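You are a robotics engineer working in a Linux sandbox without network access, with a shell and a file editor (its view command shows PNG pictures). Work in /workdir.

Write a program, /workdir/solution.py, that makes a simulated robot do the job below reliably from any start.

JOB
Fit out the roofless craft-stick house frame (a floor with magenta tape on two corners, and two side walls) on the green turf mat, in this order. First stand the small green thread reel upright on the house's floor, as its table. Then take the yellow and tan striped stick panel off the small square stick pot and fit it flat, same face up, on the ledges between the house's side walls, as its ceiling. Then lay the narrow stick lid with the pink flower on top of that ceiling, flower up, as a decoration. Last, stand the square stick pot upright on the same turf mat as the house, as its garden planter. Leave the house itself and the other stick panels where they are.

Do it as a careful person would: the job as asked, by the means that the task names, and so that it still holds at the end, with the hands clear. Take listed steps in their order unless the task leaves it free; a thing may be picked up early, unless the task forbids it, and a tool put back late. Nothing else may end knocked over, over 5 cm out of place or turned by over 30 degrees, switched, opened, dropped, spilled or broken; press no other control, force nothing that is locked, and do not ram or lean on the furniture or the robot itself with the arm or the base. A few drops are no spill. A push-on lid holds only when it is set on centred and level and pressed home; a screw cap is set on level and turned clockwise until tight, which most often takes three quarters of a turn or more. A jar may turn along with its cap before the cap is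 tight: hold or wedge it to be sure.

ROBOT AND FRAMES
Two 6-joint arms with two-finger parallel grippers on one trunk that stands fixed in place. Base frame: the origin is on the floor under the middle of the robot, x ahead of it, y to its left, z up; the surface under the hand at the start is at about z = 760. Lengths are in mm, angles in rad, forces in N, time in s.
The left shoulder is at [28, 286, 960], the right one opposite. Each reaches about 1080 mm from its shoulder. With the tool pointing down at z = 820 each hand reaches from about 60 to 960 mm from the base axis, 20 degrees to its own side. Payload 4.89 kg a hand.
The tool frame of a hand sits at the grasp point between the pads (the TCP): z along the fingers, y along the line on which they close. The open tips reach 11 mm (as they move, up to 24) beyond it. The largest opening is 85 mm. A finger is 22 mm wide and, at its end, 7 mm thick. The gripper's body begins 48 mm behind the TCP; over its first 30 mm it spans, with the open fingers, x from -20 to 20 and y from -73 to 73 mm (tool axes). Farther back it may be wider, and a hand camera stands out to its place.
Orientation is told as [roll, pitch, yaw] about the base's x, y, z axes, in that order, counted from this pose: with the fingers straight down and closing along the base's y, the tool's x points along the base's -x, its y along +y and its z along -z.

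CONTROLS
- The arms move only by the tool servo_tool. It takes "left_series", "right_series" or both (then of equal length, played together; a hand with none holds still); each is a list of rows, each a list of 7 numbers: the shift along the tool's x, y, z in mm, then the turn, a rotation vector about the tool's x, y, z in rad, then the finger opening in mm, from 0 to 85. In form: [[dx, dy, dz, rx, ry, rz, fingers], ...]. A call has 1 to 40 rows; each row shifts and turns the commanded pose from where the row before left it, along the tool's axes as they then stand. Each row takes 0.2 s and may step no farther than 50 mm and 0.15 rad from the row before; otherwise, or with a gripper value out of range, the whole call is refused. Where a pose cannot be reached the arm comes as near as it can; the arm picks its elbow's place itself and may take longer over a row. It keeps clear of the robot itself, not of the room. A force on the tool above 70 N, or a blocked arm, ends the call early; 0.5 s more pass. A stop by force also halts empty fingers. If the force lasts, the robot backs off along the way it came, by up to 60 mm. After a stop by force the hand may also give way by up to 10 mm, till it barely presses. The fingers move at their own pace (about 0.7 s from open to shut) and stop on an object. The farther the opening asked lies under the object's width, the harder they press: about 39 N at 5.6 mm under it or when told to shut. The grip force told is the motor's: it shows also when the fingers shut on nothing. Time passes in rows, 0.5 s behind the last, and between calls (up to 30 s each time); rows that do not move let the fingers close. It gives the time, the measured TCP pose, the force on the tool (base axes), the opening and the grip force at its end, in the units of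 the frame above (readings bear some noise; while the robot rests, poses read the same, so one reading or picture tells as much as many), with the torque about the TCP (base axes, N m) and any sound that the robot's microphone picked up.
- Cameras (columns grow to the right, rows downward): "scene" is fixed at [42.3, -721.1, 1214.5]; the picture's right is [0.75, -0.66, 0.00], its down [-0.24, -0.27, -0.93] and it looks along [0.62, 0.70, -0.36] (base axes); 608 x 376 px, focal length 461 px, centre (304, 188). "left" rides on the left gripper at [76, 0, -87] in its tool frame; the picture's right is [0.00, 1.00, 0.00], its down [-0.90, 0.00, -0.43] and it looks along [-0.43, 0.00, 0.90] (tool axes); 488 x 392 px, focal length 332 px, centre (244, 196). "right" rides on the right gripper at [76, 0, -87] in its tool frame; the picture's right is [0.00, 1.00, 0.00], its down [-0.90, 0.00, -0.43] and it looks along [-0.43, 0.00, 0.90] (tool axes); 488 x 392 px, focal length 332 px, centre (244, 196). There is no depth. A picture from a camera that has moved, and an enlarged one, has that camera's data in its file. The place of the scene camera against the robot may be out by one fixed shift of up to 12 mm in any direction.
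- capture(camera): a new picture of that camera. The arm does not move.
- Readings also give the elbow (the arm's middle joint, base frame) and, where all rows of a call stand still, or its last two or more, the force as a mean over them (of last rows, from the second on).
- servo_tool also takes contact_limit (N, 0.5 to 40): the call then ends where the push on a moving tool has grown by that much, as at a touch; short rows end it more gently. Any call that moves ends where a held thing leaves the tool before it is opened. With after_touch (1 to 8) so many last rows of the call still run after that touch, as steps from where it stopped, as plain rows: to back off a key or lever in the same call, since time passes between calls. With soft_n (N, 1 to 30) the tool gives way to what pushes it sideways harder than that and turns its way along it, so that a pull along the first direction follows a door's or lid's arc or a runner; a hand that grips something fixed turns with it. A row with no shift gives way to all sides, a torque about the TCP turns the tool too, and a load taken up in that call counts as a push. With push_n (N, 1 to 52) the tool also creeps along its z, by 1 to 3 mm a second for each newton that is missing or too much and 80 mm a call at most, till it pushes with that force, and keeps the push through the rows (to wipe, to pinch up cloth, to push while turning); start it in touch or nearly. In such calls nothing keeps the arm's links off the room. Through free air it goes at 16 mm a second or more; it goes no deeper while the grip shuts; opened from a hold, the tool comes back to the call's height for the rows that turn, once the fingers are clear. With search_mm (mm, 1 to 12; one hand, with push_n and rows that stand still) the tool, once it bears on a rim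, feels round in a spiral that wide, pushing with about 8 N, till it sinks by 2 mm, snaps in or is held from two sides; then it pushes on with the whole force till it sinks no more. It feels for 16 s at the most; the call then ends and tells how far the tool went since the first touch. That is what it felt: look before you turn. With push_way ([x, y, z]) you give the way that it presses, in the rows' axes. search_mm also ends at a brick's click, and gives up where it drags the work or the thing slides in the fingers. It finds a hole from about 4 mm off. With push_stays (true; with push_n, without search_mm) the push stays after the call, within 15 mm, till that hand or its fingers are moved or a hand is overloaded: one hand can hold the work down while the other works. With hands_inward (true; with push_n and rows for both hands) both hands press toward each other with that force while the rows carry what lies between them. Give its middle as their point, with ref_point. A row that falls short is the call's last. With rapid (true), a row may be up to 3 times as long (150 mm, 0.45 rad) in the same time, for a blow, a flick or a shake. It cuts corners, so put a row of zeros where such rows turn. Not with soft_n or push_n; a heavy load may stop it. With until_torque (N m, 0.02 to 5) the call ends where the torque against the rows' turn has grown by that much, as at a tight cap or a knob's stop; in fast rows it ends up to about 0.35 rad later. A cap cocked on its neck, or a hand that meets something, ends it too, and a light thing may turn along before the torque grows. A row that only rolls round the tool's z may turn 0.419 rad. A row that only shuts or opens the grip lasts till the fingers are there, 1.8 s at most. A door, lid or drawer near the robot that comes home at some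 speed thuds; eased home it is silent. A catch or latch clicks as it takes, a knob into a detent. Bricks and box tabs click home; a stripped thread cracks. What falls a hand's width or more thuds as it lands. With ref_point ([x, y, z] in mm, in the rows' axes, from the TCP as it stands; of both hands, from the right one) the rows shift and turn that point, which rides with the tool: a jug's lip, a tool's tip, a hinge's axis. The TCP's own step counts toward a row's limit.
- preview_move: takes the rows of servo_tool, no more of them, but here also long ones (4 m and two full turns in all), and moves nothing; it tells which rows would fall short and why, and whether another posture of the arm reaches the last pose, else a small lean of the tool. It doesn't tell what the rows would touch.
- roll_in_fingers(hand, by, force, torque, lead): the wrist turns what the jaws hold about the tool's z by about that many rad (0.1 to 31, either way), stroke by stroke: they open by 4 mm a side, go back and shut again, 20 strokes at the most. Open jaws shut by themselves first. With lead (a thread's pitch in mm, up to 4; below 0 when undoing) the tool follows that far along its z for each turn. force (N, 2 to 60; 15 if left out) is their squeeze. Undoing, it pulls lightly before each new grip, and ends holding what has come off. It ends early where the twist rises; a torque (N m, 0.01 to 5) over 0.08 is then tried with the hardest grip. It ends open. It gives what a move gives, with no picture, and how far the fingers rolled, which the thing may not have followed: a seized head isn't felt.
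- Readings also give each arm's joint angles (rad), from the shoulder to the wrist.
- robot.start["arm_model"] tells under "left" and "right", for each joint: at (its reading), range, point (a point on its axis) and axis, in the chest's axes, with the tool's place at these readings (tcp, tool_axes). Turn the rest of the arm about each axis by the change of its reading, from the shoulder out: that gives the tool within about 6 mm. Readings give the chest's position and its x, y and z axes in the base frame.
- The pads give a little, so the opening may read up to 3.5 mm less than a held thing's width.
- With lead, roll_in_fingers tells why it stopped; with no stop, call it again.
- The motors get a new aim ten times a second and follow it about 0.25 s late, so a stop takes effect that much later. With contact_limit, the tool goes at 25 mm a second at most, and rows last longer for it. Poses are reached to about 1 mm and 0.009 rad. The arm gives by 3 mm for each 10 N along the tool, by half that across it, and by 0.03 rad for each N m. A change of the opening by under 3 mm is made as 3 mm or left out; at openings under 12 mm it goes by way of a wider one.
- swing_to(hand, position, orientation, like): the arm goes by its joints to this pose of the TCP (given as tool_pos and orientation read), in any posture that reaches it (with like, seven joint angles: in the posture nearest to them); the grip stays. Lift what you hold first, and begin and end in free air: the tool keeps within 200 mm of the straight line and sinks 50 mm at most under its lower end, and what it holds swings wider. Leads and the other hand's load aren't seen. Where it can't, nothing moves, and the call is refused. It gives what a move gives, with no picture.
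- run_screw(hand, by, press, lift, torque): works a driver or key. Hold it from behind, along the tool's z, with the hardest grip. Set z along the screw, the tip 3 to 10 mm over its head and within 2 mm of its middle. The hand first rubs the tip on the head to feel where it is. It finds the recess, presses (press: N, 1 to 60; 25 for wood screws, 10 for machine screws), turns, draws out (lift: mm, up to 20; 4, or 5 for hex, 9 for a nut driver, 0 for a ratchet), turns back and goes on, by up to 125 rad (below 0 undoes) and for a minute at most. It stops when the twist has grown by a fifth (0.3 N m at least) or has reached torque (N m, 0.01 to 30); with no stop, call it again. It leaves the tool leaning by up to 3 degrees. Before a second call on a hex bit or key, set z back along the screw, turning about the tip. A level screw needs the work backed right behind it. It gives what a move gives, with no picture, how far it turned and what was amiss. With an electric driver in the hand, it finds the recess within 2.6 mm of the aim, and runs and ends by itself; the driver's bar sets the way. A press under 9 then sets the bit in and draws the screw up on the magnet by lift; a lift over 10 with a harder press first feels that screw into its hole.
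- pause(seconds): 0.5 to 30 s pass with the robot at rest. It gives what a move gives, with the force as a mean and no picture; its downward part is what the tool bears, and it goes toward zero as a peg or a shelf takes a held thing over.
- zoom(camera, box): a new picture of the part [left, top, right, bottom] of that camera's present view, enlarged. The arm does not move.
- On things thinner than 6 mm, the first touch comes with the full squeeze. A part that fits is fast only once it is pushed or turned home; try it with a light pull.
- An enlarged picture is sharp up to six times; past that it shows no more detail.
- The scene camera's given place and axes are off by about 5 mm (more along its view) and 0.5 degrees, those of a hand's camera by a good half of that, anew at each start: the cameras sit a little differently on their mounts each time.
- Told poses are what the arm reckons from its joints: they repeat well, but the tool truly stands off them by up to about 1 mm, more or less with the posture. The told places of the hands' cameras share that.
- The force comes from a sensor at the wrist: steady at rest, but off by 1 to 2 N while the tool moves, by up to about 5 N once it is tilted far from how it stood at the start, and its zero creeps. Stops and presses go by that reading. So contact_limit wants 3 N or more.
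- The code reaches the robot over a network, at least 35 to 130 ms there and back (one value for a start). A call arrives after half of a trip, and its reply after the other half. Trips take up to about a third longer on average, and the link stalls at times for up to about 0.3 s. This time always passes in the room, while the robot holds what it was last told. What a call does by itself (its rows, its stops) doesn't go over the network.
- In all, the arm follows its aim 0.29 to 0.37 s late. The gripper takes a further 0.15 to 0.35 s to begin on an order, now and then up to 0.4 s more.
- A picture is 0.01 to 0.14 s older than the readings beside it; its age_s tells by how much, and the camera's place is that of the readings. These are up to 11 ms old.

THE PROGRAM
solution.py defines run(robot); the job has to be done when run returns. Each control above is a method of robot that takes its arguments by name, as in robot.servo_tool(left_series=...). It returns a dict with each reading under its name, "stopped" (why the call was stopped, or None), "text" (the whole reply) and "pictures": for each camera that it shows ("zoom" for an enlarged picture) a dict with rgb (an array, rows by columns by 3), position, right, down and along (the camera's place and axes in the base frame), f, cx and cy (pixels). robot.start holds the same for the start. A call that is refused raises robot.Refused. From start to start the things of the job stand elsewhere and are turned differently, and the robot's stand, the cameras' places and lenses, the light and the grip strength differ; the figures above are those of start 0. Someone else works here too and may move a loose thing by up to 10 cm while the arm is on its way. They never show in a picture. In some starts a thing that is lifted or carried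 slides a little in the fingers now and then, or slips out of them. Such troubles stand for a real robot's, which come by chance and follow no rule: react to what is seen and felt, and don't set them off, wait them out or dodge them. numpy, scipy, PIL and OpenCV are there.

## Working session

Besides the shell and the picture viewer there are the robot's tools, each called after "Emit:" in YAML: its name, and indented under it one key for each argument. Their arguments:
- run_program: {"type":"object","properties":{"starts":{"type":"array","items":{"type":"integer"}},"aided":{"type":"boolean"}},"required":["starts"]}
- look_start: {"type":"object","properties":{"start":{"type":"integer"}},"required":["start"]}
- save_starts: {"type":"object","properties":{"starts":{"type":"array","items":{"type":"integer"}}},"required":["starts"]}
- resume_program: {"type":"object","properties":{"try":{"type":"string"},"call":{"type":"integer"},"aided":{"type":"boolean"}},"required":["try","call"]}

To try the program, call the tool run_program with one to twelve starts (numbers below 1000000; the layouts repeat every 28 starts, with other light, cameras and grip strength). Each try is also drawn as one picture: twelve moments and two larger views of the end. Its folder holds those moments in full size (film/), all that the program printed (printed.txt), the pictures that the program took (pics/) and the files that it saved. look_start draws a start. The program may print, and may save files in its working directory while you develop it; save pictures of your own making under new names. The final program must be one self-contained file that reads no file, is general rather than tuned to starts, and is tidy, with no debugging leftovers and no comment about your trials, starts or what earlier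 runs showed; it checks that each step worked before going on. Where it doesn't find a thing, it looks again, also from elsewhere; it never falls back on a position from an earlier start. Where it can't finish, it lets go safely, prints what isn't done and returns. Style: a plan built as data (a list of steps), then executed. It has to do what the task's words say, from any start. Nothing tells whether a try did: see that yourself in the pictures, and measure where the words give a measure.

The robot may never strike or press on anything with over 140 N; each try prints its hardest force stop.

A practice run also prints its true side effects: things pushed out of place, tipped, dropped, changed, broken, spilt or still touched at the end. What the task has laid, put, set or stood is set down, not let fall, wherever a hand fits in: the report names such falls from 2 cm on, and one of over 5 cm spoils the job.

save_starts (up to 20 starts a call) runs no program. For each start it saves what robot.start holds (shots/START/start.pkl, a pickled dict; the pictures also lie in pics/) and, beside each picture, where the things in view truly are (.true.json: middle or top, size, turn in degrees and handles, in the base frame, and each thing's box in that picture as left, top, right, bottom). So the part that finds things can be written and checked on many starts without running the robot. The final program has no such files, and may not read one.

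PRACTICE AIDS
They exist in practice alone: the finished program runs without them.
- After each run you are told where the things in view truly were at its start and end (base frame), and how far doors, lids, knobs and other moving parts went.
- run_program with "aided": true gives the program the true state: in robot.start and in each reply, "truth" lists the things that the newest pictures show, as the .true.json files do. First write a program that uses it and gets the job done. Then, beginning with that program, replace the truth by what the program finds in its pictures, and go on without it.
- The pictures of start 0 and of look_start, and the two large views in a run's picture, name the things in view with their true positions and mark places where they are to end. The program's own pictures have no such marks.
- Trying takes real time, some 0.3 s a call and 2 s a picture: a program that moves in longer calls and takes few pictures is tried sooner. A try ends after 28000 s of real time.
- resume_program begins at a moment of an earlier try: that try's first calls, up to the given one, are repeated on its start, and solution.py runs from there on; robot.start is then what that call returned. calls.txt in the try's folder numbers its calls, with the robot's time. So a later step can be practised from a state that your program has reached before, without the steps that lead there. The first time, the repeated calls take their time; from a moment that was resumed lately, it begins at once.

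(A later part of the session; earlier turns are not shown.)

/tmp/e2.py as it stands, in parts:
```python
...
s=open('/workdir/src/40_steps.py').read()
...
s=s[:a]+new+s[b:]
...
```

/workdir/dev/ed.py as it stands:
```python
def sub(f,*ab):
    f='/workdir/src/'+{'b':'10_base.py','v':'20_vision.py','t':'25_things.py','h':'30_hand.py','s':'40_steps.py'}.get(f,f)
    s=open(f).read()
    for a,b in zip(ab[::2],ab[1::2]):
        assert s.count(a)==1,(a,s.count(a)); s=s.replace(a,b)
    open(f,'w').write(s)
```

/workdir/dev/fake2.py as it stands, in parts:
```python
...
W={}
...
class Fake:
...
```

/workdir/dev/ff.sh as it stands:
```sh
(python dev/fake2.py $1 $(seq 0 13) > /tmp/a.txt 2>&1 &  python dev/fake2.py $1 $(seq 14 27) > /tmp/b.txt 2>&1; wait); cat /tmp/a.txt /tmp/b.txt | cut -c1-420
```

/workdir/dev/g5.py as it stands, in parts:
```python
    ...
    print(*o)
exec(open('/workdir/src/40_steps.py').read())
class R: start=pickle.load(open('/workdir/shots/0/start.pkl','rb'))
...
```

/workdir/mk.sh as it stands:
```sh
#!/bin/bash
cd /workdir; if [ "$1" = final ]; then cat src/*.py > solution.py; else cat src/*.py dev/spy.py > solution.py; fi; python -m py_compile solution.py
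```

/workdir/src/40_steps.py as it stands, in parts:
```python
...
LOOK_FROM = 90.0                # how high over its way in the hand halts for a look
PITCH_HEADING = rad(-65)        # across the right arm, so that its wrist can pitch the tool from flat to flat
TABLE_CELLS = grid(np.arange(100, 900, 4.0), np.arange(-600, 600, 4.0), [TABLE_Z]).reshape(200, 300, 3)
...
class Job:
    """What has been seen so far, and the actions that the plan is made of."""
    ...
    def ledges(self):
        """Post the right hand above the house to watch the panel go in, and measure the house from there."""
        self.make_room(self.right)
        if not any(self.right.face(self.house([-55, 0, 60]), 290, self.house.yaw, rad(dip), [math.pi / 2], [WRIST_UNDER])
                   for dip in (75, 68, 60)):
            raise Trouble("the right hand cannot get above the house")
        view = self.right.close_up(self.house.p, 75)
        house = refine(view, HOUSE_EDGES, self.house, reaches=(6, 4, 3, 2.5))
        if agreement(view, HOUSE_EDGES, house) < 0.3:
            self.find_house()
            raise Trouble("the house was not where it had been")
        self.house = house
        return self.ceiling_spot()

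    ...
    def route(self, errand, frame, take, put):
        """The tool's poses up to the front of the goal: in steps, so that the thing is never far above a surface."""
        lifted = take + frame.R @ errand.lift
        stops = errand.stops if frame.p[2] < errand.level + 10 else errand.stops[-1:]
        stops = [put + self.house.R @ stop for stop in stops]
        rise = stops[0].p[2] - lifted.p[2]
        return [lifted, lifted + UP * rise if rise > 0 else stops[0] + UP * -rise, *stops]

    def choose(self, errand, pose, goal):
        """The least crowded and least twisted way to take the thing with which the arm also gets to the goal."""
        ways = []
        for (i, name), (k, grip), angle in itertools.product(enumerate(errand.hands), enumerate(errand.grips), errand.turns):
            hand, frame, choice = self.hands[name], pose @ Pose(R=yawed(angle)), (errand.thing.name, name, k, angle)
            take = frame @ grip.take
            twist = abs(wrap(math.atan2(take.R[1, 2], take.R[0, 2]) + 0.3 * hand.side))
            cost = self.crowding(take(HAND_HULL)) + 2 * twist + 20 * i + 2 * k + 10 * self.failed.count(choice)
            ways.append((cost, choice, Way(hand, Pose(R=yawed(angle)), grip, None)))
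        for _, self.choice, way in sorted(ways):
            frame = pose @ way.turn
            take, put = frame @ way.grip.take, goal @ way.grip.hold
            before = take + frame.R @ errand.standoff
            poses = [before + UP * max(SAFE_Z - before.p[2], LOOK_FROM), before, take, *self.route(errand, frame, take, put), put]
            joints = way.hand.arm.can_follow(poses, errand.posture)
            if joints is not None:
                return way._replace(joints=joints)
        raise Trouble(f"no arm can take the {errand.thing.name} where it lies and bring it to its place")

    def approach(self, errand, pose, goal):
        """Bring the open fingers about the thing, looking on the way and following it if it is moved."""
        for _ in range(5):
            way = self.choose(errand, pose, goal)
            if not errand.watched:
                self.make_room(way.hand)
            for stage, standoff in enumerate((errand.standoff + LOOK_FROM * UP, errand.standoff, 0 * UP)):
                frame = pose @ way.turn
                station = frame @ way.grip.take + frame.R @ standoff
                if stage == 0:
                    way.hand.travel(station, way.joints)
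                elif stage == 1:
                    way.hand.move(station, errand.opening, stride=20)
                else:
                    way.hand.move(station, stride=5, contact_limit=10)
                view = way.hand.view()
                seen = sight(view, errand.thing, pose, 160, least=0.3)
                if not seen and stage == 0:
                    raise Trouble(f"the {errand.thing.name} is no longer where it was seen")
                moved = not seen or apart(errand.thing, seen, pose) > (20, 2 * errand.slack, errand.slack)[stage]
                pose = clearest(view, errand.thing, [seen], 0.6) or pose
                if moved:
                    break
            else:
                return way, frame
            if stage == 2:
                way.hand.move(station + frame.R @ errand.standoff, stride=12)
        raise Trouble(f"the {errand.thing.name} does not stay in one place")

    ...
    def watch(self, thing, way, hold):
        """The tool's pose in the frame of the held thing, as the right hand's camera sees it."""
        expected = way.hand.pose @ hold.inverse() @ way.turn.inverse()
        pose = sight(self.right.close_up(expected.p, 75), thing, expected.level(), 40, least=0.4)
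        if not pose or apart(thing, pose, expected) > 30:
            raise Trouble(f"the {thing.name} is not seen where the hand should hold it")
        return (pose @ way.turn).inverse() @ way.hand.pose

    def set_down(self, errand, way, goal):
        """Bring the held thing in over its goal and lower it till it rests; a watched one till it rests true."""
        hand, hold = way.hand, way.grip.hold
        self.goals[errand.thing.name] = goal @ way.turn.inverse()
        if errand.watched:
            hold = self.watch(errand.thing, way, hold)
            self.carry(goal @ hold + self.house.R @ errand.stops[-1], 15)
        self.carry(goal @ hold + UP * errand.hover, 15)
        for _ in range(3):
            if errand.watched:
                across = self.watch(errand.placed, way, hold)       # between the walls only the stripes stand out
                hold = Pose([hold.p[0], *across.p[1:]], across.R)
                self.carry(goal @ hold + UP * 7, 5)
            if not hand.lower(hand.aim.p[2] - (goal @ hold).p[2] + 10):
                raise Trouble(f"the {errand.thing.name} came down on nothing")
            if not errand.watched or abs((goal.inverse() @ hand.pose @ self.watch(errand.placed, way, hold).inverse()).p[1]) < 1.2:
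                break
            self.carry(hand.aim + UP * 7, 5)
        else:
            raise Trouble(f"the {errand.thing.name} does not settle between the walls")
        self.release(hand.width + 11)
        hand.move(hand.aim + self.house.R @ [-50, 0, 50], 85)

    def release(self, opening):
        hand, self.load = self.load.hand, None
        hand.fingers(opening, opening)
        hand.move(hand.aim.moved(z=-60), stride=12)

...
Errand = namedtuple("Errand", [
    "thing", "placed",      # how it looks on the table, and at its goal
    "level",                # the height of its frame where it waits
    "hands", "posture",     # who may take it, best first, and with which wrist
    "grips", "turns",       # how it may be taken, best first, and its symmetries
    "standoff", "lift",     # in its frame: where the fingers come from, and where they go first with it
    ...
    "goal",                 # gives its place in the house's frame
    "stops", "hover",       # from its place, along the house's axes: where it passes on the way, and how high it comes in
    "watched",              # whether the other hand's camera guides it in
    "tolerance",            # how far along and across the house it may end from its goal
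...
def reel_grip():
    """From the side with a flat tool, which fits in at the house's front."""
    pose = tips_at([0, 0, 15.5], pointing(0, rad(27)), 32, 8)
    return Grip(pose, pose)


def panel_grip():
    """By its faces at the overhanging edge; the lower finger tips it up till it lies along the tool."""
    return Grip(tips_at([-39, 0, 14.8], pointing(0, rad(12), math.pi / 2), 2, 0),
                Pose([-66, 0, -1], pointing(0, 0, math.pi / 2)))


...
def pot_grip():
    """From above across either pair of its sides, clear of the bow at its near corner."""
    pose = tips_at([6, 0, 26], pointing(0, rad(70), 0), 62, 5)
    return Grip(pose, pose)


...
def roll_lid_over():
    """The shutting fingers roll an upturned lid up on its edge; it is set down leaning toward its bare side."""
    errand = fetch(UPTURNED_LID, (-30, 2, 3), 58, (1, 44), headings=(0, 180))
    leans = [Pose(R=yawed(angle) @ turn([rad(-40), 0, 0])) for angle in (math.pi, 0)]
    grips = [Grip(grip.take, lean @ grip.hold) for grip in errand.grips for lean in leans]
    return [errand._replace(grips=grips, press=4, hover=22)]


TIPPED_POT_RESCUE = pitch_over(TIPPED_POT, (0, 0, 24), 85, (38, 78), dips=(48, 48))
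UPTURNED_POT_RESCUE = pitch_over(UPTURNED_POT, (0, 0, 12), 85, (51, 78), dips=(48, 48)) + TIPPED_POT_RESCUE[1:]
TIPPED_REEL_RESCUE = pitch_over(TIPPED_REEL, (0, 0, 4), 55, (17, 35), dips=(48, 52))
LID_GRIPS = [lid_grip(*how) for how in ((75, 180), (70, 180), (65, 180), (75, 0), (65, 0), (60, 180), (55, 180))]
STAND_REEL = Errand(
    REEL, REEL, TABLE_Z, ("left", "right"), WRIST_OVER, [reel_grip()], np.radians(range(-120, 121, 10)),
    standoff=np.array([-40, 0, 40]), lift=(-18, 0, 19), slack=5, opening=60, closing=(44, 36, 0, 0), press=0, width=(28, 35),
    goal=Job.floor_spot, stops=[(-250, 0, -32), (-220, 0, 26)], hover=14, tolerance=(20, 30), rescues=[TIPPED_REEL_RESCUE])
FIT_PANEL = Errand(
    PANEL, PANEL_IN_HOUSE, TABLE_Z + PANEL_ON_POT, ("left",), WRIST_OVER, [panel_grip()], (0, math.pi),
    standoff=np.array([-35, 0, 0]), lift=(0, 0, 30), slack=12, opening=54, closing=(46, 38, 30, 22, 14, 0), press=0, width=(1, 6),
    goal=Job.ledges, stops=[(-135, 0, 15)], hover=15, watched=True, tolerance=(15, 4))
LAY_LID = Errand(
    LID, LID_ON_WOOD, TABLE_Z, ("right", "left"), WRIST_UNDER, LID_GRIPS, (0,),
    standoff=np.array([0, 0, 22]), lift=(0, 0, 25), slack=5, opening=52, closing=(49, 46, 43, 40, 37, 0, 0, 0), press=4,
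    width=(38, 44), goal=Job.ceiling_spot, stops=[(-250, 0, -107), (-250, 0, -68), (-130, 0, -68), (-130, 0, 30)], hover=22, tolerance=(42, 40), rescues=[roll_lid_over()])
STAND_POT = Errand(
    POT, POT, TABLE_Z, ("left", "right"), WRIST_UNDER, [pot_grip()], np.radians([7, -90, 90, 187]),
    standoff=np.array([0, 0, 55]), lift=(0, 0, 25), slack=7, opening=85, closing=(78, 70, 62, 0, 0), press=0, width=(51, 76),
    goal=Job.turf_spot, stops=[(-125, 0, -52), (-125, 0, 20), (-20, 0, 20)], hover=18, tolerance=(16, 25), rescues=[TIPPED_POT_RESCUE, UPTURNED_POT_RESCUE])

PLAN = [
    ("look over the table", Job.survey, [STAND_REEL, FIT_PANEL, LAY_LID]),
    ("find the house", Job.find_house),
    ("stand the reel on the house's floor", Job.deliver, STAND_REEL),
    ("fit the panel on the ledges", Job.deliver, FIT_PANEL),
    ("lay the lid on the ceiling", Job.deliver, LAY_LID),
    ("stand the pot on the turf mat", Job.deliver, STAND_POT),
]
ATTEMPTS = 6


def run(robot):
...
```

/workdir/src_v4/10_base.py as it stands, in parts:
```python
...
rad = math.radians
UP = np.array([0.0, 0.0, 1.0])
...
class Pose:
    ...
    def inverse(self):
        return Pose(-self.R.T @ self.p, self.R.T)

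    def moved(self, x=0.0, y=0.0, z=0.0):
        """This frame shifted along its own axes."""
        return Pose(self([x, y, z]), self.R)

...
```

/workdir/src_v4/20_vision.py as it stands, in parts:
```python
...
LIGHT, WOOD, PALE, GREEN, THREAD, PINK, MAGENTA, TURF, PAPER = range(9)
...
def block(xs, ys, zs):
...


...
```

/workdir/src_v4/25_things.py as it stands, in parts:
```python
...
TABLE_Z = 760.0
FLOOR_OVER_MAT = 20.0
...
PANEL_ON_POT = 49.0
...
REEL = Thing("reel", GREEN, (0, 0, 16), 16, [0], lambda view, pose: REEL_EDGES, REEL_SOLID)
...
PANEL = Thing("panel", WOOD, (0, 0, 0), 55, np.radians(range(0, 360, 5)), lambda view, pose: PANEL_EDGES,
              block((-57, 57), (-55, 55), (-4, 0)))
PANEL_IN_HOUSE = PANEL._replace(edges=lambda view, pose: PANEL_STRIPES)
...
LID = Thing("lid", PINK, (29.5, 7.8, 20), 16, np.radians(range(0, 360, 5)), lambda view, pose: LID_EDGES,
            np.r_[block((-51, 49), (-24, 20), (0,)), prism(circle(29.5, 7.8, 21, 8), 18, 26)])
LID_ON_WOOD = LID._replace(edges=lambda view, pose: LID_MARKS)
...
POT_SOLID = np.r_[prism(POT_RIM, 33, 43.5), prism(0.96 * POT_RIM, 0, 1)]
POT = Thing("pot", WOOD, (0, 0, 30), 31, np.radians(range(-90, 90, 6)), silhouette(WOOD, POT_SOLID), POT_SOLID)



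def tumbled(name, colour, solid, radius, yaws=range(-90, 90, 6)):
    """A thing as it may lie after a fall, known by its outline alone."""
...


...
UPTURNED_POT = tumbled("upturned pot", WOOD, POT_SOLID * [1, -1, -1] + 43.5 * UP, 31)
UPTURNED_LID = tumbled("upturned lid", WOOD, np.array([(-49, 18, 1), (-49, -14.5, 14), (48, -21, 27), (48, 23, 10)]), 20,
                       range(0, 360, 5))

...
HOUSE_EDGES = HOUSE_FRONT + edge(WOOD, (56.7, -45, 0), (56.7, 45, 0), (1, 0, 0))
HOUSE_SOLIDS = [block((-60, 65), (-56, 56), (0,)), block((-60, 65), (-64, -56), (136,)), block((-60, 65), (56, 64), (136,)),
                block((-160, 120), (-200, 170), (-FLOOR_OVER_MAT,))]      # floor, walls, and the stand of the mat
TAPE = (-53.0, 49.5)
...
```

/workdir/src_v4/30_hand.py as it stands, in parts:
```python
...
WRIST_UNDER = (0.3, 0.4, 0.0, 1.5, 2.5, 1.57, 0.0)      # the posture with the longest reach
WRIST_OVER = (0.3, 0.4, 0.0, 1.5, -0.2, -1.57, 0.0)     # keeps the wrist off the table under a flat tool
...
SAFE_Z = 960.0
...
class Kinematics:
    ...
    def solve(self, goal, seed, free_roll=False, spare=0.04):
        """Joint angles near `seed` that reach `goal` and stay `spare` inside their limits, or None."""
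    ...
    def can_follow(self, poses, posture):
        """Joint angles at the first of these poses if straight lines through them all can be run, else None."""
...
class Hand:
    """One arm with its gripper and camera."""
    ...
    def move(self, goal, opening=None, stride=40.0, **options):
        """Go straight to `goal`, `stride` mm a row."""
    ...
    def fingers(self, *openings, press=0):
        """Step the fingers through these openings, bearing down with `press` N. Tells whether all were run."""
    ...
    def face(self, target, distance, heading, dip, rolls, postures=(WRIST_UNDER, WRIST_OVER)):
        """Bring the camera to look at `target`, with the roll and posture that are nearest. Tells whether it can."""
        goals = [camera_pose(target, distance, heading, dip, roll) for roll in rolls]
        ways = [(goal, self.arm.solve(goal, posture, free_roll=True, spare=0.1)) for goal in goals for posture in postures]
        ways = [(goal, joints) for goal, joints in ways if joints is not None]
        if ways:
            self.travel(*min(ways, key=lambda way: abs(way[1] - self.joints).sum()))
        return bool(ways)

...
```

```bash
cd /workdir && cat dev/fake2.py
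```

```text
"""offline stand-in: true perception, my kinematics, box clearances.  fake2.py seed N..."""
import glob,pickle,sys,json,io,contextlib,traceback
for f in sorted(glob.glob('/workdir/src/*.py')): exec(open(f).read())
np.set_printoptions(precision=0,suppress=True,linewidth=200)
W={}
def touches(p,F,s,m): return intrusion(p,F,s,m)>0
class Fake:
    class Refused(Exception): pass
    def __init__(s,n,seed):
        s.start=pickle.load(open(f'/workdir/shots/{n}/start.pkl','rb')); s.r=dict(s.start); s.rng=np.random.default_rng(seed*100+n); s.seed=seed
        t={o['name']:o for o in json.load(open(f'/workdir/shots/{n}/pics/000_scene.true.json'))['things']}
        m=np.array(t['green turf mat']['centre'])-[828,-37,833]; s.m=m; s.H=Pose(m+[845,-12,857],yawed(rad(4.5)))
        P=lambda k:Pose(t[k]['centre'],yawed(rad(t[k]['yaw'])))
        s.T={'reel':Pose(P('green thread reel').p-[0,0,10]),'lid':P('flower lid')@Pose([0,3.1,-13],yawed(rad(-6.3))),'panel':Pose(m+[552,130,809]),'pot':Pose(m+[551,133,760])}
        s.box={'pen':(Pose(m+[709,292,760],yawed(rad(-24))),(-42,-55,0),(42,55,84)),'cap':(Pose(m+[550,-130,760]),(-18,-18,0),(18,18,12)),
          'mat':(Pose(m+[828,-37,760]),(-142,-300,0),(142,194,77)),'table':(Pose(m+[310,0,0]),(0,-900,0),(900,900,758)),'roll':(Pose(m+[835,-153,837]),(-42,-42,0),(42,42,55)),
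          'wallL':(s.H,(-60,56,-20),(62,63,75)),'wallR':(s.H,(-60,-63,-20),(62,-56,75)),'gabL':(s.H,(-60,57,75),(62,63,136)),'gabR':(s.H,(-60,-63,75),(62,-57,136)),'floor':(s.H,(-57,-57,-20),(57,57,0)),'basket':(Pose(m+[840,295,760]),(-110,-110,0),(110,110,120)),'back':(Pose(m+[915,0,760]),(0,-400,0),(200,400,260))}
        s.K={h:Kinematics(s.start,h) for h in('left','right')}; s.held=None; s.near={}; s.notes=[]; s.moved=set(); s.cur=None; s.rows=0; s.shape={t.name:t for t in(REEL,LID,POT,PANEL)}
    def pose(s,h): return Pose(s.r[h+'_tool_pos'],Rotation.from_euler('xyz',s.r[h+'_orientation']).as_matrix()@TOOL_DOWN)
    def hull(s,h):
        w=s.r[h+'_width']/2; tip=tip_reach(2*w)
        return s.pose(h)(np.r_[block((-11,11),(-w-7,-w,w,w+7),(tip,tip-12,tip-25)),block((-14,14),(-w-22,w+22),(-20,)),block((-20,20),np.linspace(-1,1,7)*(45+28*w/42.5),(-48,-63,-78)),HAND_HULL[HAND_HULL[:,2]<=-75][18:]])
    def set(s,h,P,q):
        s.r=dict(s.r); s.r[h+'_tool_pos']=list(P.p); s.r[h+'_orientation']=list(Rotation.from_matrix(P.R@TOOL_DOWN).as_euler('xyz')); s.r[h+'_joint angles']=list(q); s.rows+=1
        if s.held and s.held[0]==h: s.T[s.held[1]]=P@s.held[2]
        pts=s.hull(h); B=dict(s.box)
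        for th in(REEL,LID,PANEL,POT):
            if th.name!=s.cur and not(th is POT and s.cur=='panel' and 0): B[th.name]=(s.T[th.name],th.solid.min(0),th.solid.max(0))
        for k,(F,lo,hi) in B.items():
            l=F.inverse()(pts); d=np.maximum(l-hi,lo-l); d=np.where((d>0).any(1),np.linalg.norm(np.maximum(d,0),axis=1),d.max(1)).min()
            if d<s.near.get((k,s.cur),(99,))[0]: s.near[k,s.cur]=(d,h,P.p)
        if s.held and s.held[0]==h and s.cur!='panel':
            th=s.shape[s.cur]; c=s.T[s.cur](th.solid); lp=np.r_[c,((c[:,None]+c[None])/2).reshape(-1,3)]
            if c[:,2].min()>772:
              for k,(F,lo,hi) in B.items():
                if (k,s.cur) in(('floor','reel'),('panel','lid'),('table','reel'),('table','lid'),('table','pot')) or (k=='mat' and s.cur=='pot' and s.H.inverse()(c)[:,0].min()>-160): continue
                l=F.inverse()(lp); d=np.maximum(l-hi,lo-l); d=np.where((d>0).any(1),np.linalg.norm(np.maximum(d,0),axis=1),d.max(1)).min()
                if d<s.near.get(('L'+k,s.cur),(99,))[0]: s.near['L'+k,s.cur]=(d,h,P.p)
        def chain(h):
            t,p,_=s.K[h].forward(s.r[h+'_joint angles']); c=np.r_[p[2:],[t.p]]; return np.concatenate([np.linspace(a,b,6) for a,b in zip(c,c[1:])]+[[t([76,0,-87])]])
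        d=np.linalg.norm(chain('left')[:,None]-chain('right')[None],axis=2).min()-120
        if d<s.near.get(('arms',s.cur),(99,))[0]: s.near['arms',s.cur]=(d,h,P.p)
    def servo_tool(s,left_series=None,right_series=None,**k):
        h='left' if left_series else 'right'; rows=left_series or right_series
        if k.get('contact_limit',9)>5: k={}
        if 'contact_limit' in k: rows=rows[:-5]
        for r in rows:
            assert np.linalg.norm(r[:3])<=50 and (np.linalg.norm(r[3:6])<=.15 or (np.linalg.norm(r[:5])<1e-6 and abs(r[5])<.419)),r
            P=s.pose(h)@Pose(r[:3],turn(r[3:6])); q=s.K[h].solve(P,s.r[h+'_joint angles'])
            if q is None: s.notes.append(f'tight {h} {P.p}'); q=s.r[h+'_joint angles']
            w={'reel':31,'panel':2,'lid':40.8,'pot':58}.get(s.cur,0)
            if r[6]<w and not s.held:
                e={'reel':STAND_REEL,'panel':FIT_PANEL}.get(s.cur)
                s.held=(h,s.cur,P.inverse()@s.T[s.cur] if s.cur!='panel' else FIT_PANEL.grips[0].hold.inverse())
            if s.held and s.held[0]==h and r[6]>w and not(s.cur=='lid' and 0): s.held=None
            s.r[h+'_width']=max(r[6],w) if s.held and s.held[0]==h else r[6]; s.set(h,P,q)
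        return {**s.r,'stopped':'touch' if 'contact_limit' in k else None}
    def swing_to(s,hand,position,orientation,like):
        P=Pose(position,Rotation.from_euler('xyz',orientation).as_matrix()@TOOL_DOWN); q=s.K[hand].solve(P,like,True); assert q is not None
        if abs(abs(P.p[1])-540)>1: s.notes.append(f'swing {hand} {s.pose(hand).p}->{P.p}')
        s.set(hand,P,q); return {**s.r,'stopped':None}
    def capture(s,camera): return s.start
    def zoom(s,camera,box): return {'pictures':{'zoom':None}}
    def pause(s,seconds): return s.r
class View:
    def __init__(s,pic,camera,*a): s.camera=camera
    def project(s,p): return p
    def sample(s,c,p):
        R=W['r']
        if c==TURF: l=R.H.inverse()(p); return ((l[:,0]<-50)&(p[:,0]>R.m[0]+686)&(abs(l[:,1])<150))*1.
        B=[R.box[k] for k in('pen','cap','mat')]+[(R.T[t.name],t.solid.min(0),t.solid.max(0)) for t in R.shape.values() for t in [t._replace(name=base(t))]]; o=np.ones(p.shape[:-1])
        for F,lo,hi in B: l=F.inverse()(p)[...,:2]; o[((l>np.array(lo)[:2])&(l<np.array(hi)[:2])).all(-1)]=0
        return o
mount_from_fingers=lambda *a:(0,None); spot_house=lambda v:W['r'].H; refine=lambda v,e,p,**k:p; agreement=lambda *a:1
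base=lambda t:t.name.split()[-1]
best_match=lambda ts,sights:(W['r'].shape[base(ts[0])],W['r'].T[base(ts[0])])
clearest=lambda v,t,p,*a:p[0]
def sight(v,t,e,*a,**k):
    R=W['r']; p=R.T[base(t)]
    if 0<R.seed<100 and t.name not in R.moved and t.name!='panel' and v.camera.p[2]<960 and p.p[2]<765:
        R.moved.add(t.name)
        for _ in range(50):
            a=R.rng.uniform(0,7); q=p+R.rng.uniform(50,100)*np.array([math.cos(a),math.sin(a),0]); pts=np.r_[q(t.solid),[q.p]]; pts[:,2]=761
            if q.p[0]>R.m[0]+330 and not any(touches(pts,F,np.array([lo,hi],float),15) for F,lo,hi in [R.box[k] for k in('pen','cap','mat')]+[(R.T[o.name],o.solid.min(0),o.solid.max(0)) for o in(LID,PANEL) if o.name!=t.name and R.T[o.name].p[2]<820]): R.T[t.name]=p=q; break
    return p.level() if t is not REEL else Pose(p.p)
d0=Job.deliver
def deliver(s,e):
    R=W['r']; n=R.cur=e.thing.name
    if R.seed>=100 and e.rescues and n not in R.moved:
        R.moved.add(n); s.places.pop(n,None); t=R.shape[n]=e.rescues[R.rng.integers(len(e.rescues))][0].thing
        while 1:
            a=R.rng.random(); on=R.rng.random()<.2
            q=Pose(R.H([R.rng.uniform(-130,-100),R.rng.uniform(-40,90),-20]) if on else R.T[n].p*a+(1-a)*R.H([-190,0,-97])+[*R.rng.normal(0,30,2),0],yawed(R.rng.uniform(-3.14,3.14))); pts=np.r_[q(t.solid),[q.p]]; pts[:,2]=q.p[2]+1
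            if not any(touches(pts,F,np.array([lo,hi],float),0) for F,lo,hi in [R.box[k] for k in('pen','cap','mat','floor')]+[(R.T[o.name],o.solid.min(0),o.solid.max(0)) for o in(LID,PANEL,POT) if o.name!=n and R.T[o.name].p[2]<820]): R.T[n]=q; R.notes.append(f'<{t.name[0]}{n} {R.H.inverse()(q.p)}>'.replace('.','').replace('  ',' ')); break
    d0(s,e)
b0=Job.bring
def bring(s,e,p):
    h=b0(s,e,p); R=W['r']
    if ' ' in e.thing.name:
        g=s.goals[e.thing.name]; n=base(e.thing); R.T[n]=g
        if len(e.hands)==1:
            R.shape[n]={'tipped reel':REEL,'tipped pot':POT,'upturned lid':LID,'upturned pot':TIPPED_POT}[e.thing.name]; R.notes.append(f'@{g.p[:2]}')
            if n=='reel': R.T[n]=Pose(g.p)
    return h
Job.bring=bring
PLAN=[(x[0],deliver,*x[2:]) if x[1] is d0 else x for x in PLAN]
c0=Job.choose
def choose(s,e,p,g):
    w=c0(s,e,p,g); W['r'].notes.append(f"{e.thing.name[:2]}:{w.hand.name[0]}{round(math.degrees((p@w.turn).yaw))}"+(f"/{[i for i,x in enumerate(e.grips) if x is w.grip][0]}" if e.thing is LID else '')); return w
Job.choose=choose
if __name__=='__main__':
  for n in map(int,sys.argv[2:]):
    b=io.StringIO(); W['r']=R=Fake(n,int(sys.argv[1]))
    try:
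        with contextlib.redirect_stdout(b): run(R)
    except Exception as x: print('EXC',repr(x),[f.name for f in traceback.extract_tb(x.__traceback__)][-5:])
    lim=lambda k,c:{'table':-5,'arms':15,'floor':-2,'mat':8,'gabL':2,'gabR':2}.get(k,-3 if (k,c)==('panel','lid') else 8)
    if R.seed>=100: R.notes=[x for x in R.notes if x[0]=='<' or x[:2] in('sw','tig')]; lim=lambda k,c:{'table':-5,'arms':15,'floor':-2}.get(k,-3 if (k,c)==('panel','lid') else 0)
    if R.seed<100 or 'Could' in b.getvalue() or any(d<lim(k,c) for (k,c),(d,h,p) in R.near.items()): print(n,R.rows,*R.notes[:22],[l[10:] for l in dict.fromkeys(b.getvalue().split('\n')) if l[:3] in('Cou','Not')] or '',*[f'| {k}/{c} {d:.0f} {p}' for (k,c),(d,h,p) in R.near.items() if d<lim(k,c)],flush=True)
```

```bash
cd /workdir && cat > /tmp/e4.py <<'EOF'
exec(open('/workdir/dev/ed.py').read())
sub('../dev/fake2.py',"if len(e.hands)==1:","if len(e.hands)==1 or n=='lid':","'lid':40.8,","'lid':40.8 if s.shape['lid'] is LID else 6,")
EOF
python /tmp/e4.py; cat > /tmp/t.py <<'EOF'
import sys; sys.argv=['x']; __name__='m'
exec(open('/workdir/dev/fake2.py').read())
m0=Hand.move
def mv(s,g,*a,**k):
    try: return m0(s,g,*a,**k)
    except Trouble as t:
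        print([f.name for f in traceback.extract_stack()][-4:],s.aim.p,g.p,np.round(s.joints*100),file=sys.stderr); raise
Hand.move=mv
for n in (0,2,3,4):
    W['r']=R=Fake(n,100); run(R); print(R.notes)
print(R.K['right'].limits*100)
EOF
python /tmp/t.py 2>&1 | cut -c1-250
```

```text
['bring', 'set_down', 'release', 'mv'] [491. -47. 777.] [449. -39. 819.] [  72.   74.    0.  216.  347.  218. -131.]
['<module>', 'run', 'stand_down', 'mv'] [491. -47. 777.] [449. -39. 819.] [  72.   74.    0.  216.  347.  218. -131.]
['bring', 'bring', 'set_down', 'mv'] [ 404. -118.  822.] [ 354. -122.  872.] [ 34.  49.   0. 266. 384. 142. 150.]
['<module>', 'run', 'stand_down', 'mv'] [ 404. -118.  822.] [ 372. -139.  867.] [ 34.  49.   0. 266. 384. 142. 150.]
['park', 'travel', 'cross', 'mv'] [ 404. -118.  960.] [ 452. -329. 1020.] [ 34. -13.   0. 257. 313. 142. 150.]
All four things are in their places.
['<treel [-324 -27 -97]>', 'ti:r-119', 'ti:r-65', '@[440.  -0.]', 're:l-30', 'pa:l0', '<ulid [-408 -149 -97]>', 'up:r-100', '@[560. -20.]', 'li:r-65/0', '<tpot [-247 127 -97]>', 'ti:r49', 'ti:r-65', '@[480.  20.]', 'po:l25']
All four things are in their places.
['<treel [-374 175 -97]>', 'ti:r68', 'ti:r-65', '@[520. -40.]', 're:l-20', 'pa:l0', '<ulid [-309 -266 -97]>', 'up:r7', '@[520. -40.]', 'li:r-65/2', '<upot [-210 104 -97]>', 'up:l-64', 'up:r-65', '@[520. -40.]', 'ti:r-65', '@[520. -40.]', 'po:l25']
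Could not lay the lid on the ceiling: the right arm has no straight way to its next pose
All four things are in their places.
['<treel [-220 -131 -97]>', 'ti:r23', 'ti:r-65', '@[500. -20.]', 're:l-20', 'pa:l0', '<ulid [-238 -122 -97]>', 'up:r-96', 'up:r115', 'up:r115', '@[ 480. -180.]', 'li:r-65/0', '<tpot [-202  9 -97]>', 'ti:r102', 'ti:r-65', '@[500. -20.]', 'po:l25']
Could not lay the lid on the ceiling: the right arm has no straight way to its next pose
Traceback (most recent call last):
  File "/tmp/t.py", line 10, in <module>
    W['r']=R=Fake(n,100); run(R); print(R.notes)
                          ~~~^^^
  File "<string>", line 445, in run
  File "<string>", line 95, in deliver
  File "<string>", line 302, in deliver
  File "<string>", line 293, in locate
  File "<string>", line 98, in bring
  File "<string>", line 277, in bring
  File "<string>", line 201, in approach
  File "<string>", line 207, in travel
  File "<string>", line 196, in cross
  File "<string>", line 181, in swing
  File "<string>", line 59, in swing_to
AssertionError
```

```bash
cd /workdir && cat > /tmp/e5.py <<'EOF'
exec(open('/workdir/dev/ed.py').read())
sub('s','''            before = take + frame.R @ errand.standoff
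            poses = [before + UP * max(SAFE_Z - before.p[2], LOOK_FROM), before, take, *self.route(errand, frame, take, put), put]
            joints = way.hand.arm.can_follow(poses, errand.posture)
''','''            before, after = take + frame.R @ errand.standoff, put.moved(z=-BACK_OFF)
            poses = [before + UP * max(SAFE_Z - before.p[2], LOOK_FROM), before, take,
                     *self.route(errand, frame, take, put), put, after, after + self.house.R @ WAY_OUT]
            joints = way.hand.arm.can_follow(poses, errand.posture)
''','hand.move(hand.aim + self.house.R @ [-50, 0, 50], 85)','hand.move(hand.aim + self.house.R @ WAY_OUT, 85)',
'''        hand.fingers(opening, opening)
        hand.move(hand.aim.moved(z=-60), stride=12)''','''        hand.fingers(opening, opening)
        hand.move(hand.aim.moved(z=-BACK_OFF), stride=12)''',
'''                    hand.move(hand.aim.moved(z=-60), stride=12)''','''                    hand.move(hand.aim.moved(z=-BACK_OFF), stride=12)''',
'''PITCH_HEADING =''','''BACK_OFF = 60.0                 # how far the opened fingers draw back along themselves
WAY_OUT = (-50, 0, 50)          # where the hand goes from there, along the house's axes
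PITCH_HEADING =''',
'''        for (i, name), (k, grip), angle in itertools.product(enumerate(errand.hands), enumerate(errand.grips), errand.turns):
''','''        options = itertools.product(enumerate(errand.hands), enumerate(errand.grips), errand.turns)
        for (i, name), (k, grip), angle in options:
''',
'''        if not any(self.right.face(self.house([-55, 0, 60]), 290, self.house.yaw, rad(dip), [math.pi / 2], [WRIST_UNDER])
                   for dip in (75, 68, 60)):''','''        doorway = self.house([-55, 0, 60])
        if not any(self.right.face(doorway, 290, self.house.yaw, rad(dip), [math.pi / 2], [WRIST_UNDER])
                   for dip in (75, 68, 60)):''',
'''            if not errand.watched or abs((goal.inverse() @ hand.pose @ self.watch(errand.placed, way, hold).inverse()).p[1]) < 1.2:
                break
''','''            if not errand.watched:
                break
            resting = hand.pose @ self.watch(errand.placed, way, hold).inverse()
            if abs(goal.inverse()(resting.p)[1]) < 1.2:
                break
''',
'''    "stops", "hover",       # from its place, along the house's axes: where it passes on the way, and how high it comes in
''','''    "stops", "hover",       # from its place, along the house's axes: where it passes, and how high it comes in
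''')
s=open('/workdir/src/40_steps.py').read()
a=s.index('STAND_REEL = Errand('); b=s.index('PLAN = [')
s=s[:a]+'''
STAND_REEL = Errand(
    REEL, REEL, TABLE_Z, ("left", "right"), WRIST_OVER, [reel_grip()], np.radians(range(-120, 121, 10)),
    standoff=np.array([-40, 0, 40]), lift=(-18, 0, 19), slack=5,
    opening=60, closing=(44, 36, 0, 0), press=0, width=(28, 35),
    goal=Job.floor_spot, stops=[(-250, 0, -32), (-220, 0, 26)], hover=14,
    tolerance=(20, 30), rescues=[TIPPED_REEL_RESCUE])
FIT_PANEL = Errand(
    PANEL, PANEL_IN_HOUSE, TABLE_Z + PANEL_ON_POT, ("left",), WRIST_OVER, [panel_grip()], (0, math.pi),
    standoff=np.array([-35, 0, 0]), lift=(0, 0, 30), slack=12,
    opening=54, closing=(46, 38, 30, 22, 14, 0), press=0, width=(1, 6),
    goal=Job.ledges, stops=[(-135, 0, 15)], hover=15,
    tolerance=(15, 4), watched=True)
LAY_LID = Errand(
    LID, LID_ON_WOOD, TABLE_Z, ("right", "left"), WRIST_UNDER, LID_GRIPS, (0,),
    standoff=np.array([0, 0, 22]), lift=(0, 0, 25), slack=5,
    opening=52, closing=(49, 46, 43, 40, 37, 0, 0, 0), press=4, width=(38, 44),
    goal=Job.ceiling_spot, stops=[(-250, 0, -107), (-250, 0, -68), (-130, 0, -68), (-130, 0, 30)], hover=22,
    tolerance=(42, 40), rescues=[roll_lid_over()])
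STAND_POT = Errand(
    POT, POT, TABLE_Z, ("left", "right"), WRIST_UNDER, [pot_grip()], np.radians([7, -90, 90, 187]),
    standoff=np.array([0, 0, 55]), lift=(0, 0, 25), slack=7,
    opening=85, closing=(78, 70, 62, 0, 0), press=0, width=(51, 76),
    goal=Job.turf_spot, stops=[(-125, 0, -52), (-125, 0, 20), (-20, 0, 20)], hover=18,
    tolerance=(16, 25), rescues=[TIPPED_POT_RESCUE, UPTURNED_POT_RESCUE])

'''+s[b:]
open('/workdir/src/40_steps.py','w').write(s)
sub('h','''        ways = [(goal, self.arm.solve(goal, posture, free_roll=True, spare=0.1)) for goal in goals for posture in postures]
''','''        ways = [(goal, self.arm.solve(goal, posture, free_roll=True, spare=0.1))
                for goal in goals for posture in postures]
''')
sub('t','''UPTURNED_LID = tumbled("upturned lid", WOOD, np.array([(-49, 18, 1), (-49, -14.5, 14), (48, -21, 27), (48, 23, 10)]), 20,
                       range(0, 360, 5))''','''UPTURNED_LID = tumbled("upturned lid", WOOD, np.array([(-49, 18, 1), (-49, -14.5, 14), (48, -21, 27), (48, 23, 10)]),
                       20, range(0, 360, 5))''',
'''HOUSE_SOLIDS = [block((-60, 65), (-56, 56), (0,)), block((-60, 65), (-64, -56), (136,)), block((-60, 65), (56, 64), (136,)),
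                block((-160, 120), (-200, 170), (-FLOOR_OVER_MAT,))]      # floor, walls, and the stand of the mat''',
'''HOUSE_SOLIDS = [block((-60, 65), (-56, 56), (0,)),                                              # floor
                block((-60, 65), (-64, -56), (136,)), block((-60, 65), (56, 64), (136,)),       # walls
                block((-160, 120), (-200, 170), (-FLOOR_OVER_MAT,))]                            # the stand of the mat''',
'''POT_SOLID), POT_SOLID)



def''','''POT_SOLID), POT_SOLID)


def''')
EOF
python /tmp/e5.py; awk 'length>120{print FILENAME": "FNR": "length}' src/*.py; bash dev/ff.sh 0 | cut -c1-200; echo; bash dev/ff.sh 100 | cut -c1-300
```

```text
0 591 re:l-20 pa:l0 li:r125/0 po:l-90  | LwallL/pot 5 [738.  62. 894.]
1 598 re:l-20 pa:l0 li:r21/0 po:l-90  | LwallL/pot 5 [788. 112. 892.]
2 630 re:l-20 pa:l0 li:r-166/2 po:l-90  | LwallL/pot 5 [838. 112. 886.]
3 583 re:l-50 pa:l0 li:r-136/0 po:l-90  | LwallL/pot 5 [788. 112. 892.]
4 586 re:l10 pa:l0 li:r156/0 po:l-90  | LwallL/pot 5 [738. 162. 894.]
5 632 re:l-20 pa:l0 li:r86/2 po:l-90  | LwallL/pot 5 [838. 112. 886.]
6 581 re:l-60 pa:l0 li:r-50/0 po:l-90  | LwallL/pot 5 [738. 112. 894.]
7 611 re:l0 pa:l0 li:r22/0 po:l-90  | LwallL/pot 5 [788. 112. 892.]
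8 600 re:l-20 pa:l0 li:r31/0 po:l-90  | LwallL/pot 5 [738. 112. 894.]
9 592 re:l-40 pa:l0 li:r137/0 po:l-90  | LwallL/pot 5 [788. 112. 892.]
10 628 re:l-20 pa:l0 li:r-119/2 po:l-90  | LwallL/pot 5 [838. 112. 886.]
11 626 re:l-20 pa:l0 li:r165/2 po:l-90  | LwallL/pot 5 [838. 112. 886.]
12 623 re:r0 pa:l0 li:r42/1 po:l-90  | cap/reel -0 [ 641. -185.  789.] | LwallL/pot 6 [838.  62. 879.]
13 607 re:l-20 pa:l0 li:r38/0 po:l-90  | LwallL/pot 5 [788. 112. 892.]
14 590 re:l-10 pa:l0 li:r-168/0 po:l-90  | LwallL/pot 5 [788. 112. 892.]
15 579 re:l-20 pa:l0 li:r-78/0 po:l-90  | LwallL/pot 5 [738. 112. 894.]
16 598 re:l-20 pa:l0 li:r81/0 po:l-90  | LwallL/pot 5 [788. 112. 892.]
17 590 re:l-20 pa:l0 li:r-49/5 po:l-90  | LwallL/pot 5 [838. 162. 894.]
18 585 re:l-20 pa:l0 li:r-99/0 po:l-90  | LwallL/pot 5 [788.  62. 892.]
19 589 re:l-20 pa:l0 li:r-47/0 po:l-90  | LwallL/pot 5 [788. 112. 892.]
20 590 re:l-20 pa:l0 li:r118/0 po:l-90  | LwallL/pot 5 [788. 112. 892.]
21 580 re:l0 pa:l0 li:r-54/0 po:l-90  | LwallL/pot 5 [788. 112. 892.]
22 592 re:l-20 pa:l0 li:r91/0 po:l-90  | LwallL/pot 5 [788. 112. 892.]
23 607 re:r0 pa:l0 li:r129/1 po:l-90  | LwallL/pot 6 [838.  62. 879.]
24 594 re:l-70 pa:l0 li:r174/0 po:l-90  | LwallL/pot 5 [788.  62. 892.]
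25 599 re:l-20 pa:l0 li:r57/0 po:l-90  | LwallL/pot 5 [738. 162. 894.]
26 588 re:l-20 pa:l0 li:r-128/0 po:l-90  | LwallL/pot 5 [788. 112. 892.]
27 591 re:l-30 pa:l0 li:r138/0 po:l-90  | LwallL/pot 5 [788. 112. 892.]

0 1461 <treel [-324 -27 -97]> <ulid [-408 -149 -97]> <tpot [-247 127 -97]>  | table/lid -11 [557. -57. 776.]
1 1450 <treel [-231  16 -97]> <ulid [-100  45 -20]> <tpot [-285  96 -97]>  | mat/lid -4 [797.  43. 859.] | table/lid -11 [497. -57. 776.]
2 1616 <treel [-374 175 -97]> <ulid [-309 -266 -97]> <upot [-210 104 -97]>  | table/lid -11 [515. -73. 776.]
3 1496 <treel [-220 -131 -97]> <ulid [-238 -122 -97]> <tpot [-202  9 -97]>  | table/lid -11 [509.   7. 777.]
4 1451 <treel [-262 -14 -97]> <ulid [-298 -51 -97]> <tpot [-280 159 -97]>  | table/lid -11 [443. -23. 776.]
5 1569 <treel [-200  19 -97]> <ulid [-308 -124 -97]> <tpot [-235  75 -97]>  | cap/lid -4 [638. -79. 782.] | table/lid -11 [517. -77. 776.]
6 1477 <treel [-221 -28 -97]> <ulid [-260 -35 -97]> <tpot [-108  65 -20]>  | table/lid -11 [443.  17. 776.]
7 1445 <treel [-118  63 -20]> <ulid [-263 -185 -97]> <tpot [-210  11 -97]>  | table/lid -11 [497. -57. 776.]
8 1540 <treel [-302 -16 -97]> <ulid [-282 -153 -97]> <tpot [-261 118 -97]>  | table/lid -11 [443.  17. 776.]
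9 1615 <treel [-269  1 -97]> <ulid [-257 -148 -97]> <upot [-110 -22 -20]>  | table/lid -11 [497. -57. 776.]
10 1667 <treel [-108  89 -20]> <ulid [-264 -30 -97]> <upot [-128 -18 -20]>  | table/lid -11 [517. -77. 776.]
11 1595 <treel [-341 -81 -97]> <ulid [-289 -251 -97]> <upot [-123 -28 -20]>  | table/lid -11 [517. -77. 776.]
12 1581 <treel [-104 -27 -20]> <ulid [-336 -172 -97]> <tpot [-114  41 -20]>  | table/lid -11 [517. -77. 776.]
13 1558 <treel [-125  60 -20]> <ulid [-314 -215 -97]> <upot [-298 169 -97]>  | table/lid -11 [497. -57. 776.]
14 1585 <treel [-180 -10 -97]> <ulid [-493 -284 -97]> <upot [-247  83 -97]>  | table/lid -11 [497. -57. 776.]
15 1550 <treel [-234  55 -97]> <ulid [-196 -97 -97]> <tpot [-229  93 -97]>  | mat/lid -28 [664. -55. 783.] | table/lid -11 [469.   7. 777.]
16 1570 <treel [-197 -21 -97]> <ulid [-316 -334 -97]> <upot [-234  98 -97]>  | table/lid -11 [497. -57. 776.]
17 1461 <treel [-403 -86 -97]> <ulid [-269 -114 -97]> <tpot [-216 140 -97]>  | cap/lid -6 [689. -15. 785.] | table/lid -11 [517. -77. 776.]
18 1573 <treel [-277 -40 -97]> <ulid [-110  78 -20]> <upot [-299  95 -97]>  | mat/lid -4 [804.  87. 860.] | table/lid -11 [499. -84. 777.]
19 1555 <treel [-377 129 -97]> <ulid [-392 -251 -97]> <tpot [-256  54 -97]>  | table/lid -11 [495. -53. 776.]
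20 1516 <treel [-211 -27 -97]> <ulid [-305 -171 -97]> <tpot [-291 163 -97]>  | table/lid -11 [477. -77. 776.]
21 1631 <treel [-205  52 -97]> <ulid [-364 -70 -97]> <upot [-121 -39 -20]>  | cap/lid -6 [569. -51. 786.] | table/lid -11 [ 443. -123.  776.]
22 1491 <treel [-332  22 -97]> <ulid [-237 -81 -97]> <tpot [-287  73 -97]>  | cap/lid -3 [651. -90. 786.] | table/lid -11 [497. -57. 776.]
23 1575 <treel [-268  33 -97]> <ulid [-364 -87 -97]> <upot [-289 132 -97]>  | table/lid -11 [463.  -3. 776.]
24 1613 <treel [-177  16 -97]> <ulid [-535 -249 -97]> <upot [-203  31 -97]>  | mat/reel -9 [710. -16. 835.] | table/lid -11 [497. -77. 776.]
25 1442 <treel [-338  71 -97]> <ulid [-124 -17 -20]> <tpot [-222  40 -97]>  | mat/lid -4 [706.  88. 859.] | table/lid -11 [463. -23. 776.]
26 1538 <treel [-104  30 -20]> <ulid [-220  72 -97]> <tpot [-200  32 -97]>  | mat/lid -2 [676. 113. 783.] | table/lid -11 [509.   7. 777.]
27 1578 <treel [-104  24 -20]> <ulid [-346 -321 -97]> <upot [-224  32 -97]>  | table/lid -11 [497. -57. 776.]
```

```bash
cd /workdir && ./mk.sh && cat dev/slips.py | head -20
```

```text
import glob,re,sys
for f in sorted(glob.glob('runs/*/log.txt')):
    if len(sys.argv)>1 and f[5:8]<sys.argv[1]: continue
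    L=open(f).read().split('\n')
    for i,l in enumerate(L):
        if 'left the tool' in l and 'STOP' in l:
            nxt=[x for x in L[i+1:i+4] if x.startswith('Could')]
            what=re.search(r'(reel|panel|lid|pot)',nxt[0]).group(1) if nxt else '?'
            w=[x for x in L[i+1:i+5] if ' wait ' in x]
            m=re.search(r"\('%s', (\[.*?\]), (\S+), (\d+)\)"%what,w[0]) if w and what!='?' else None
            pos=re.search(r'\[[-\d., ]+\]',l[12:]).group(0)
            print(f[5:-8],what,pos,'->',m.groups() if m else None,'OK' if any(x.startswith('All four') for x in L) else 'FAIL')
```

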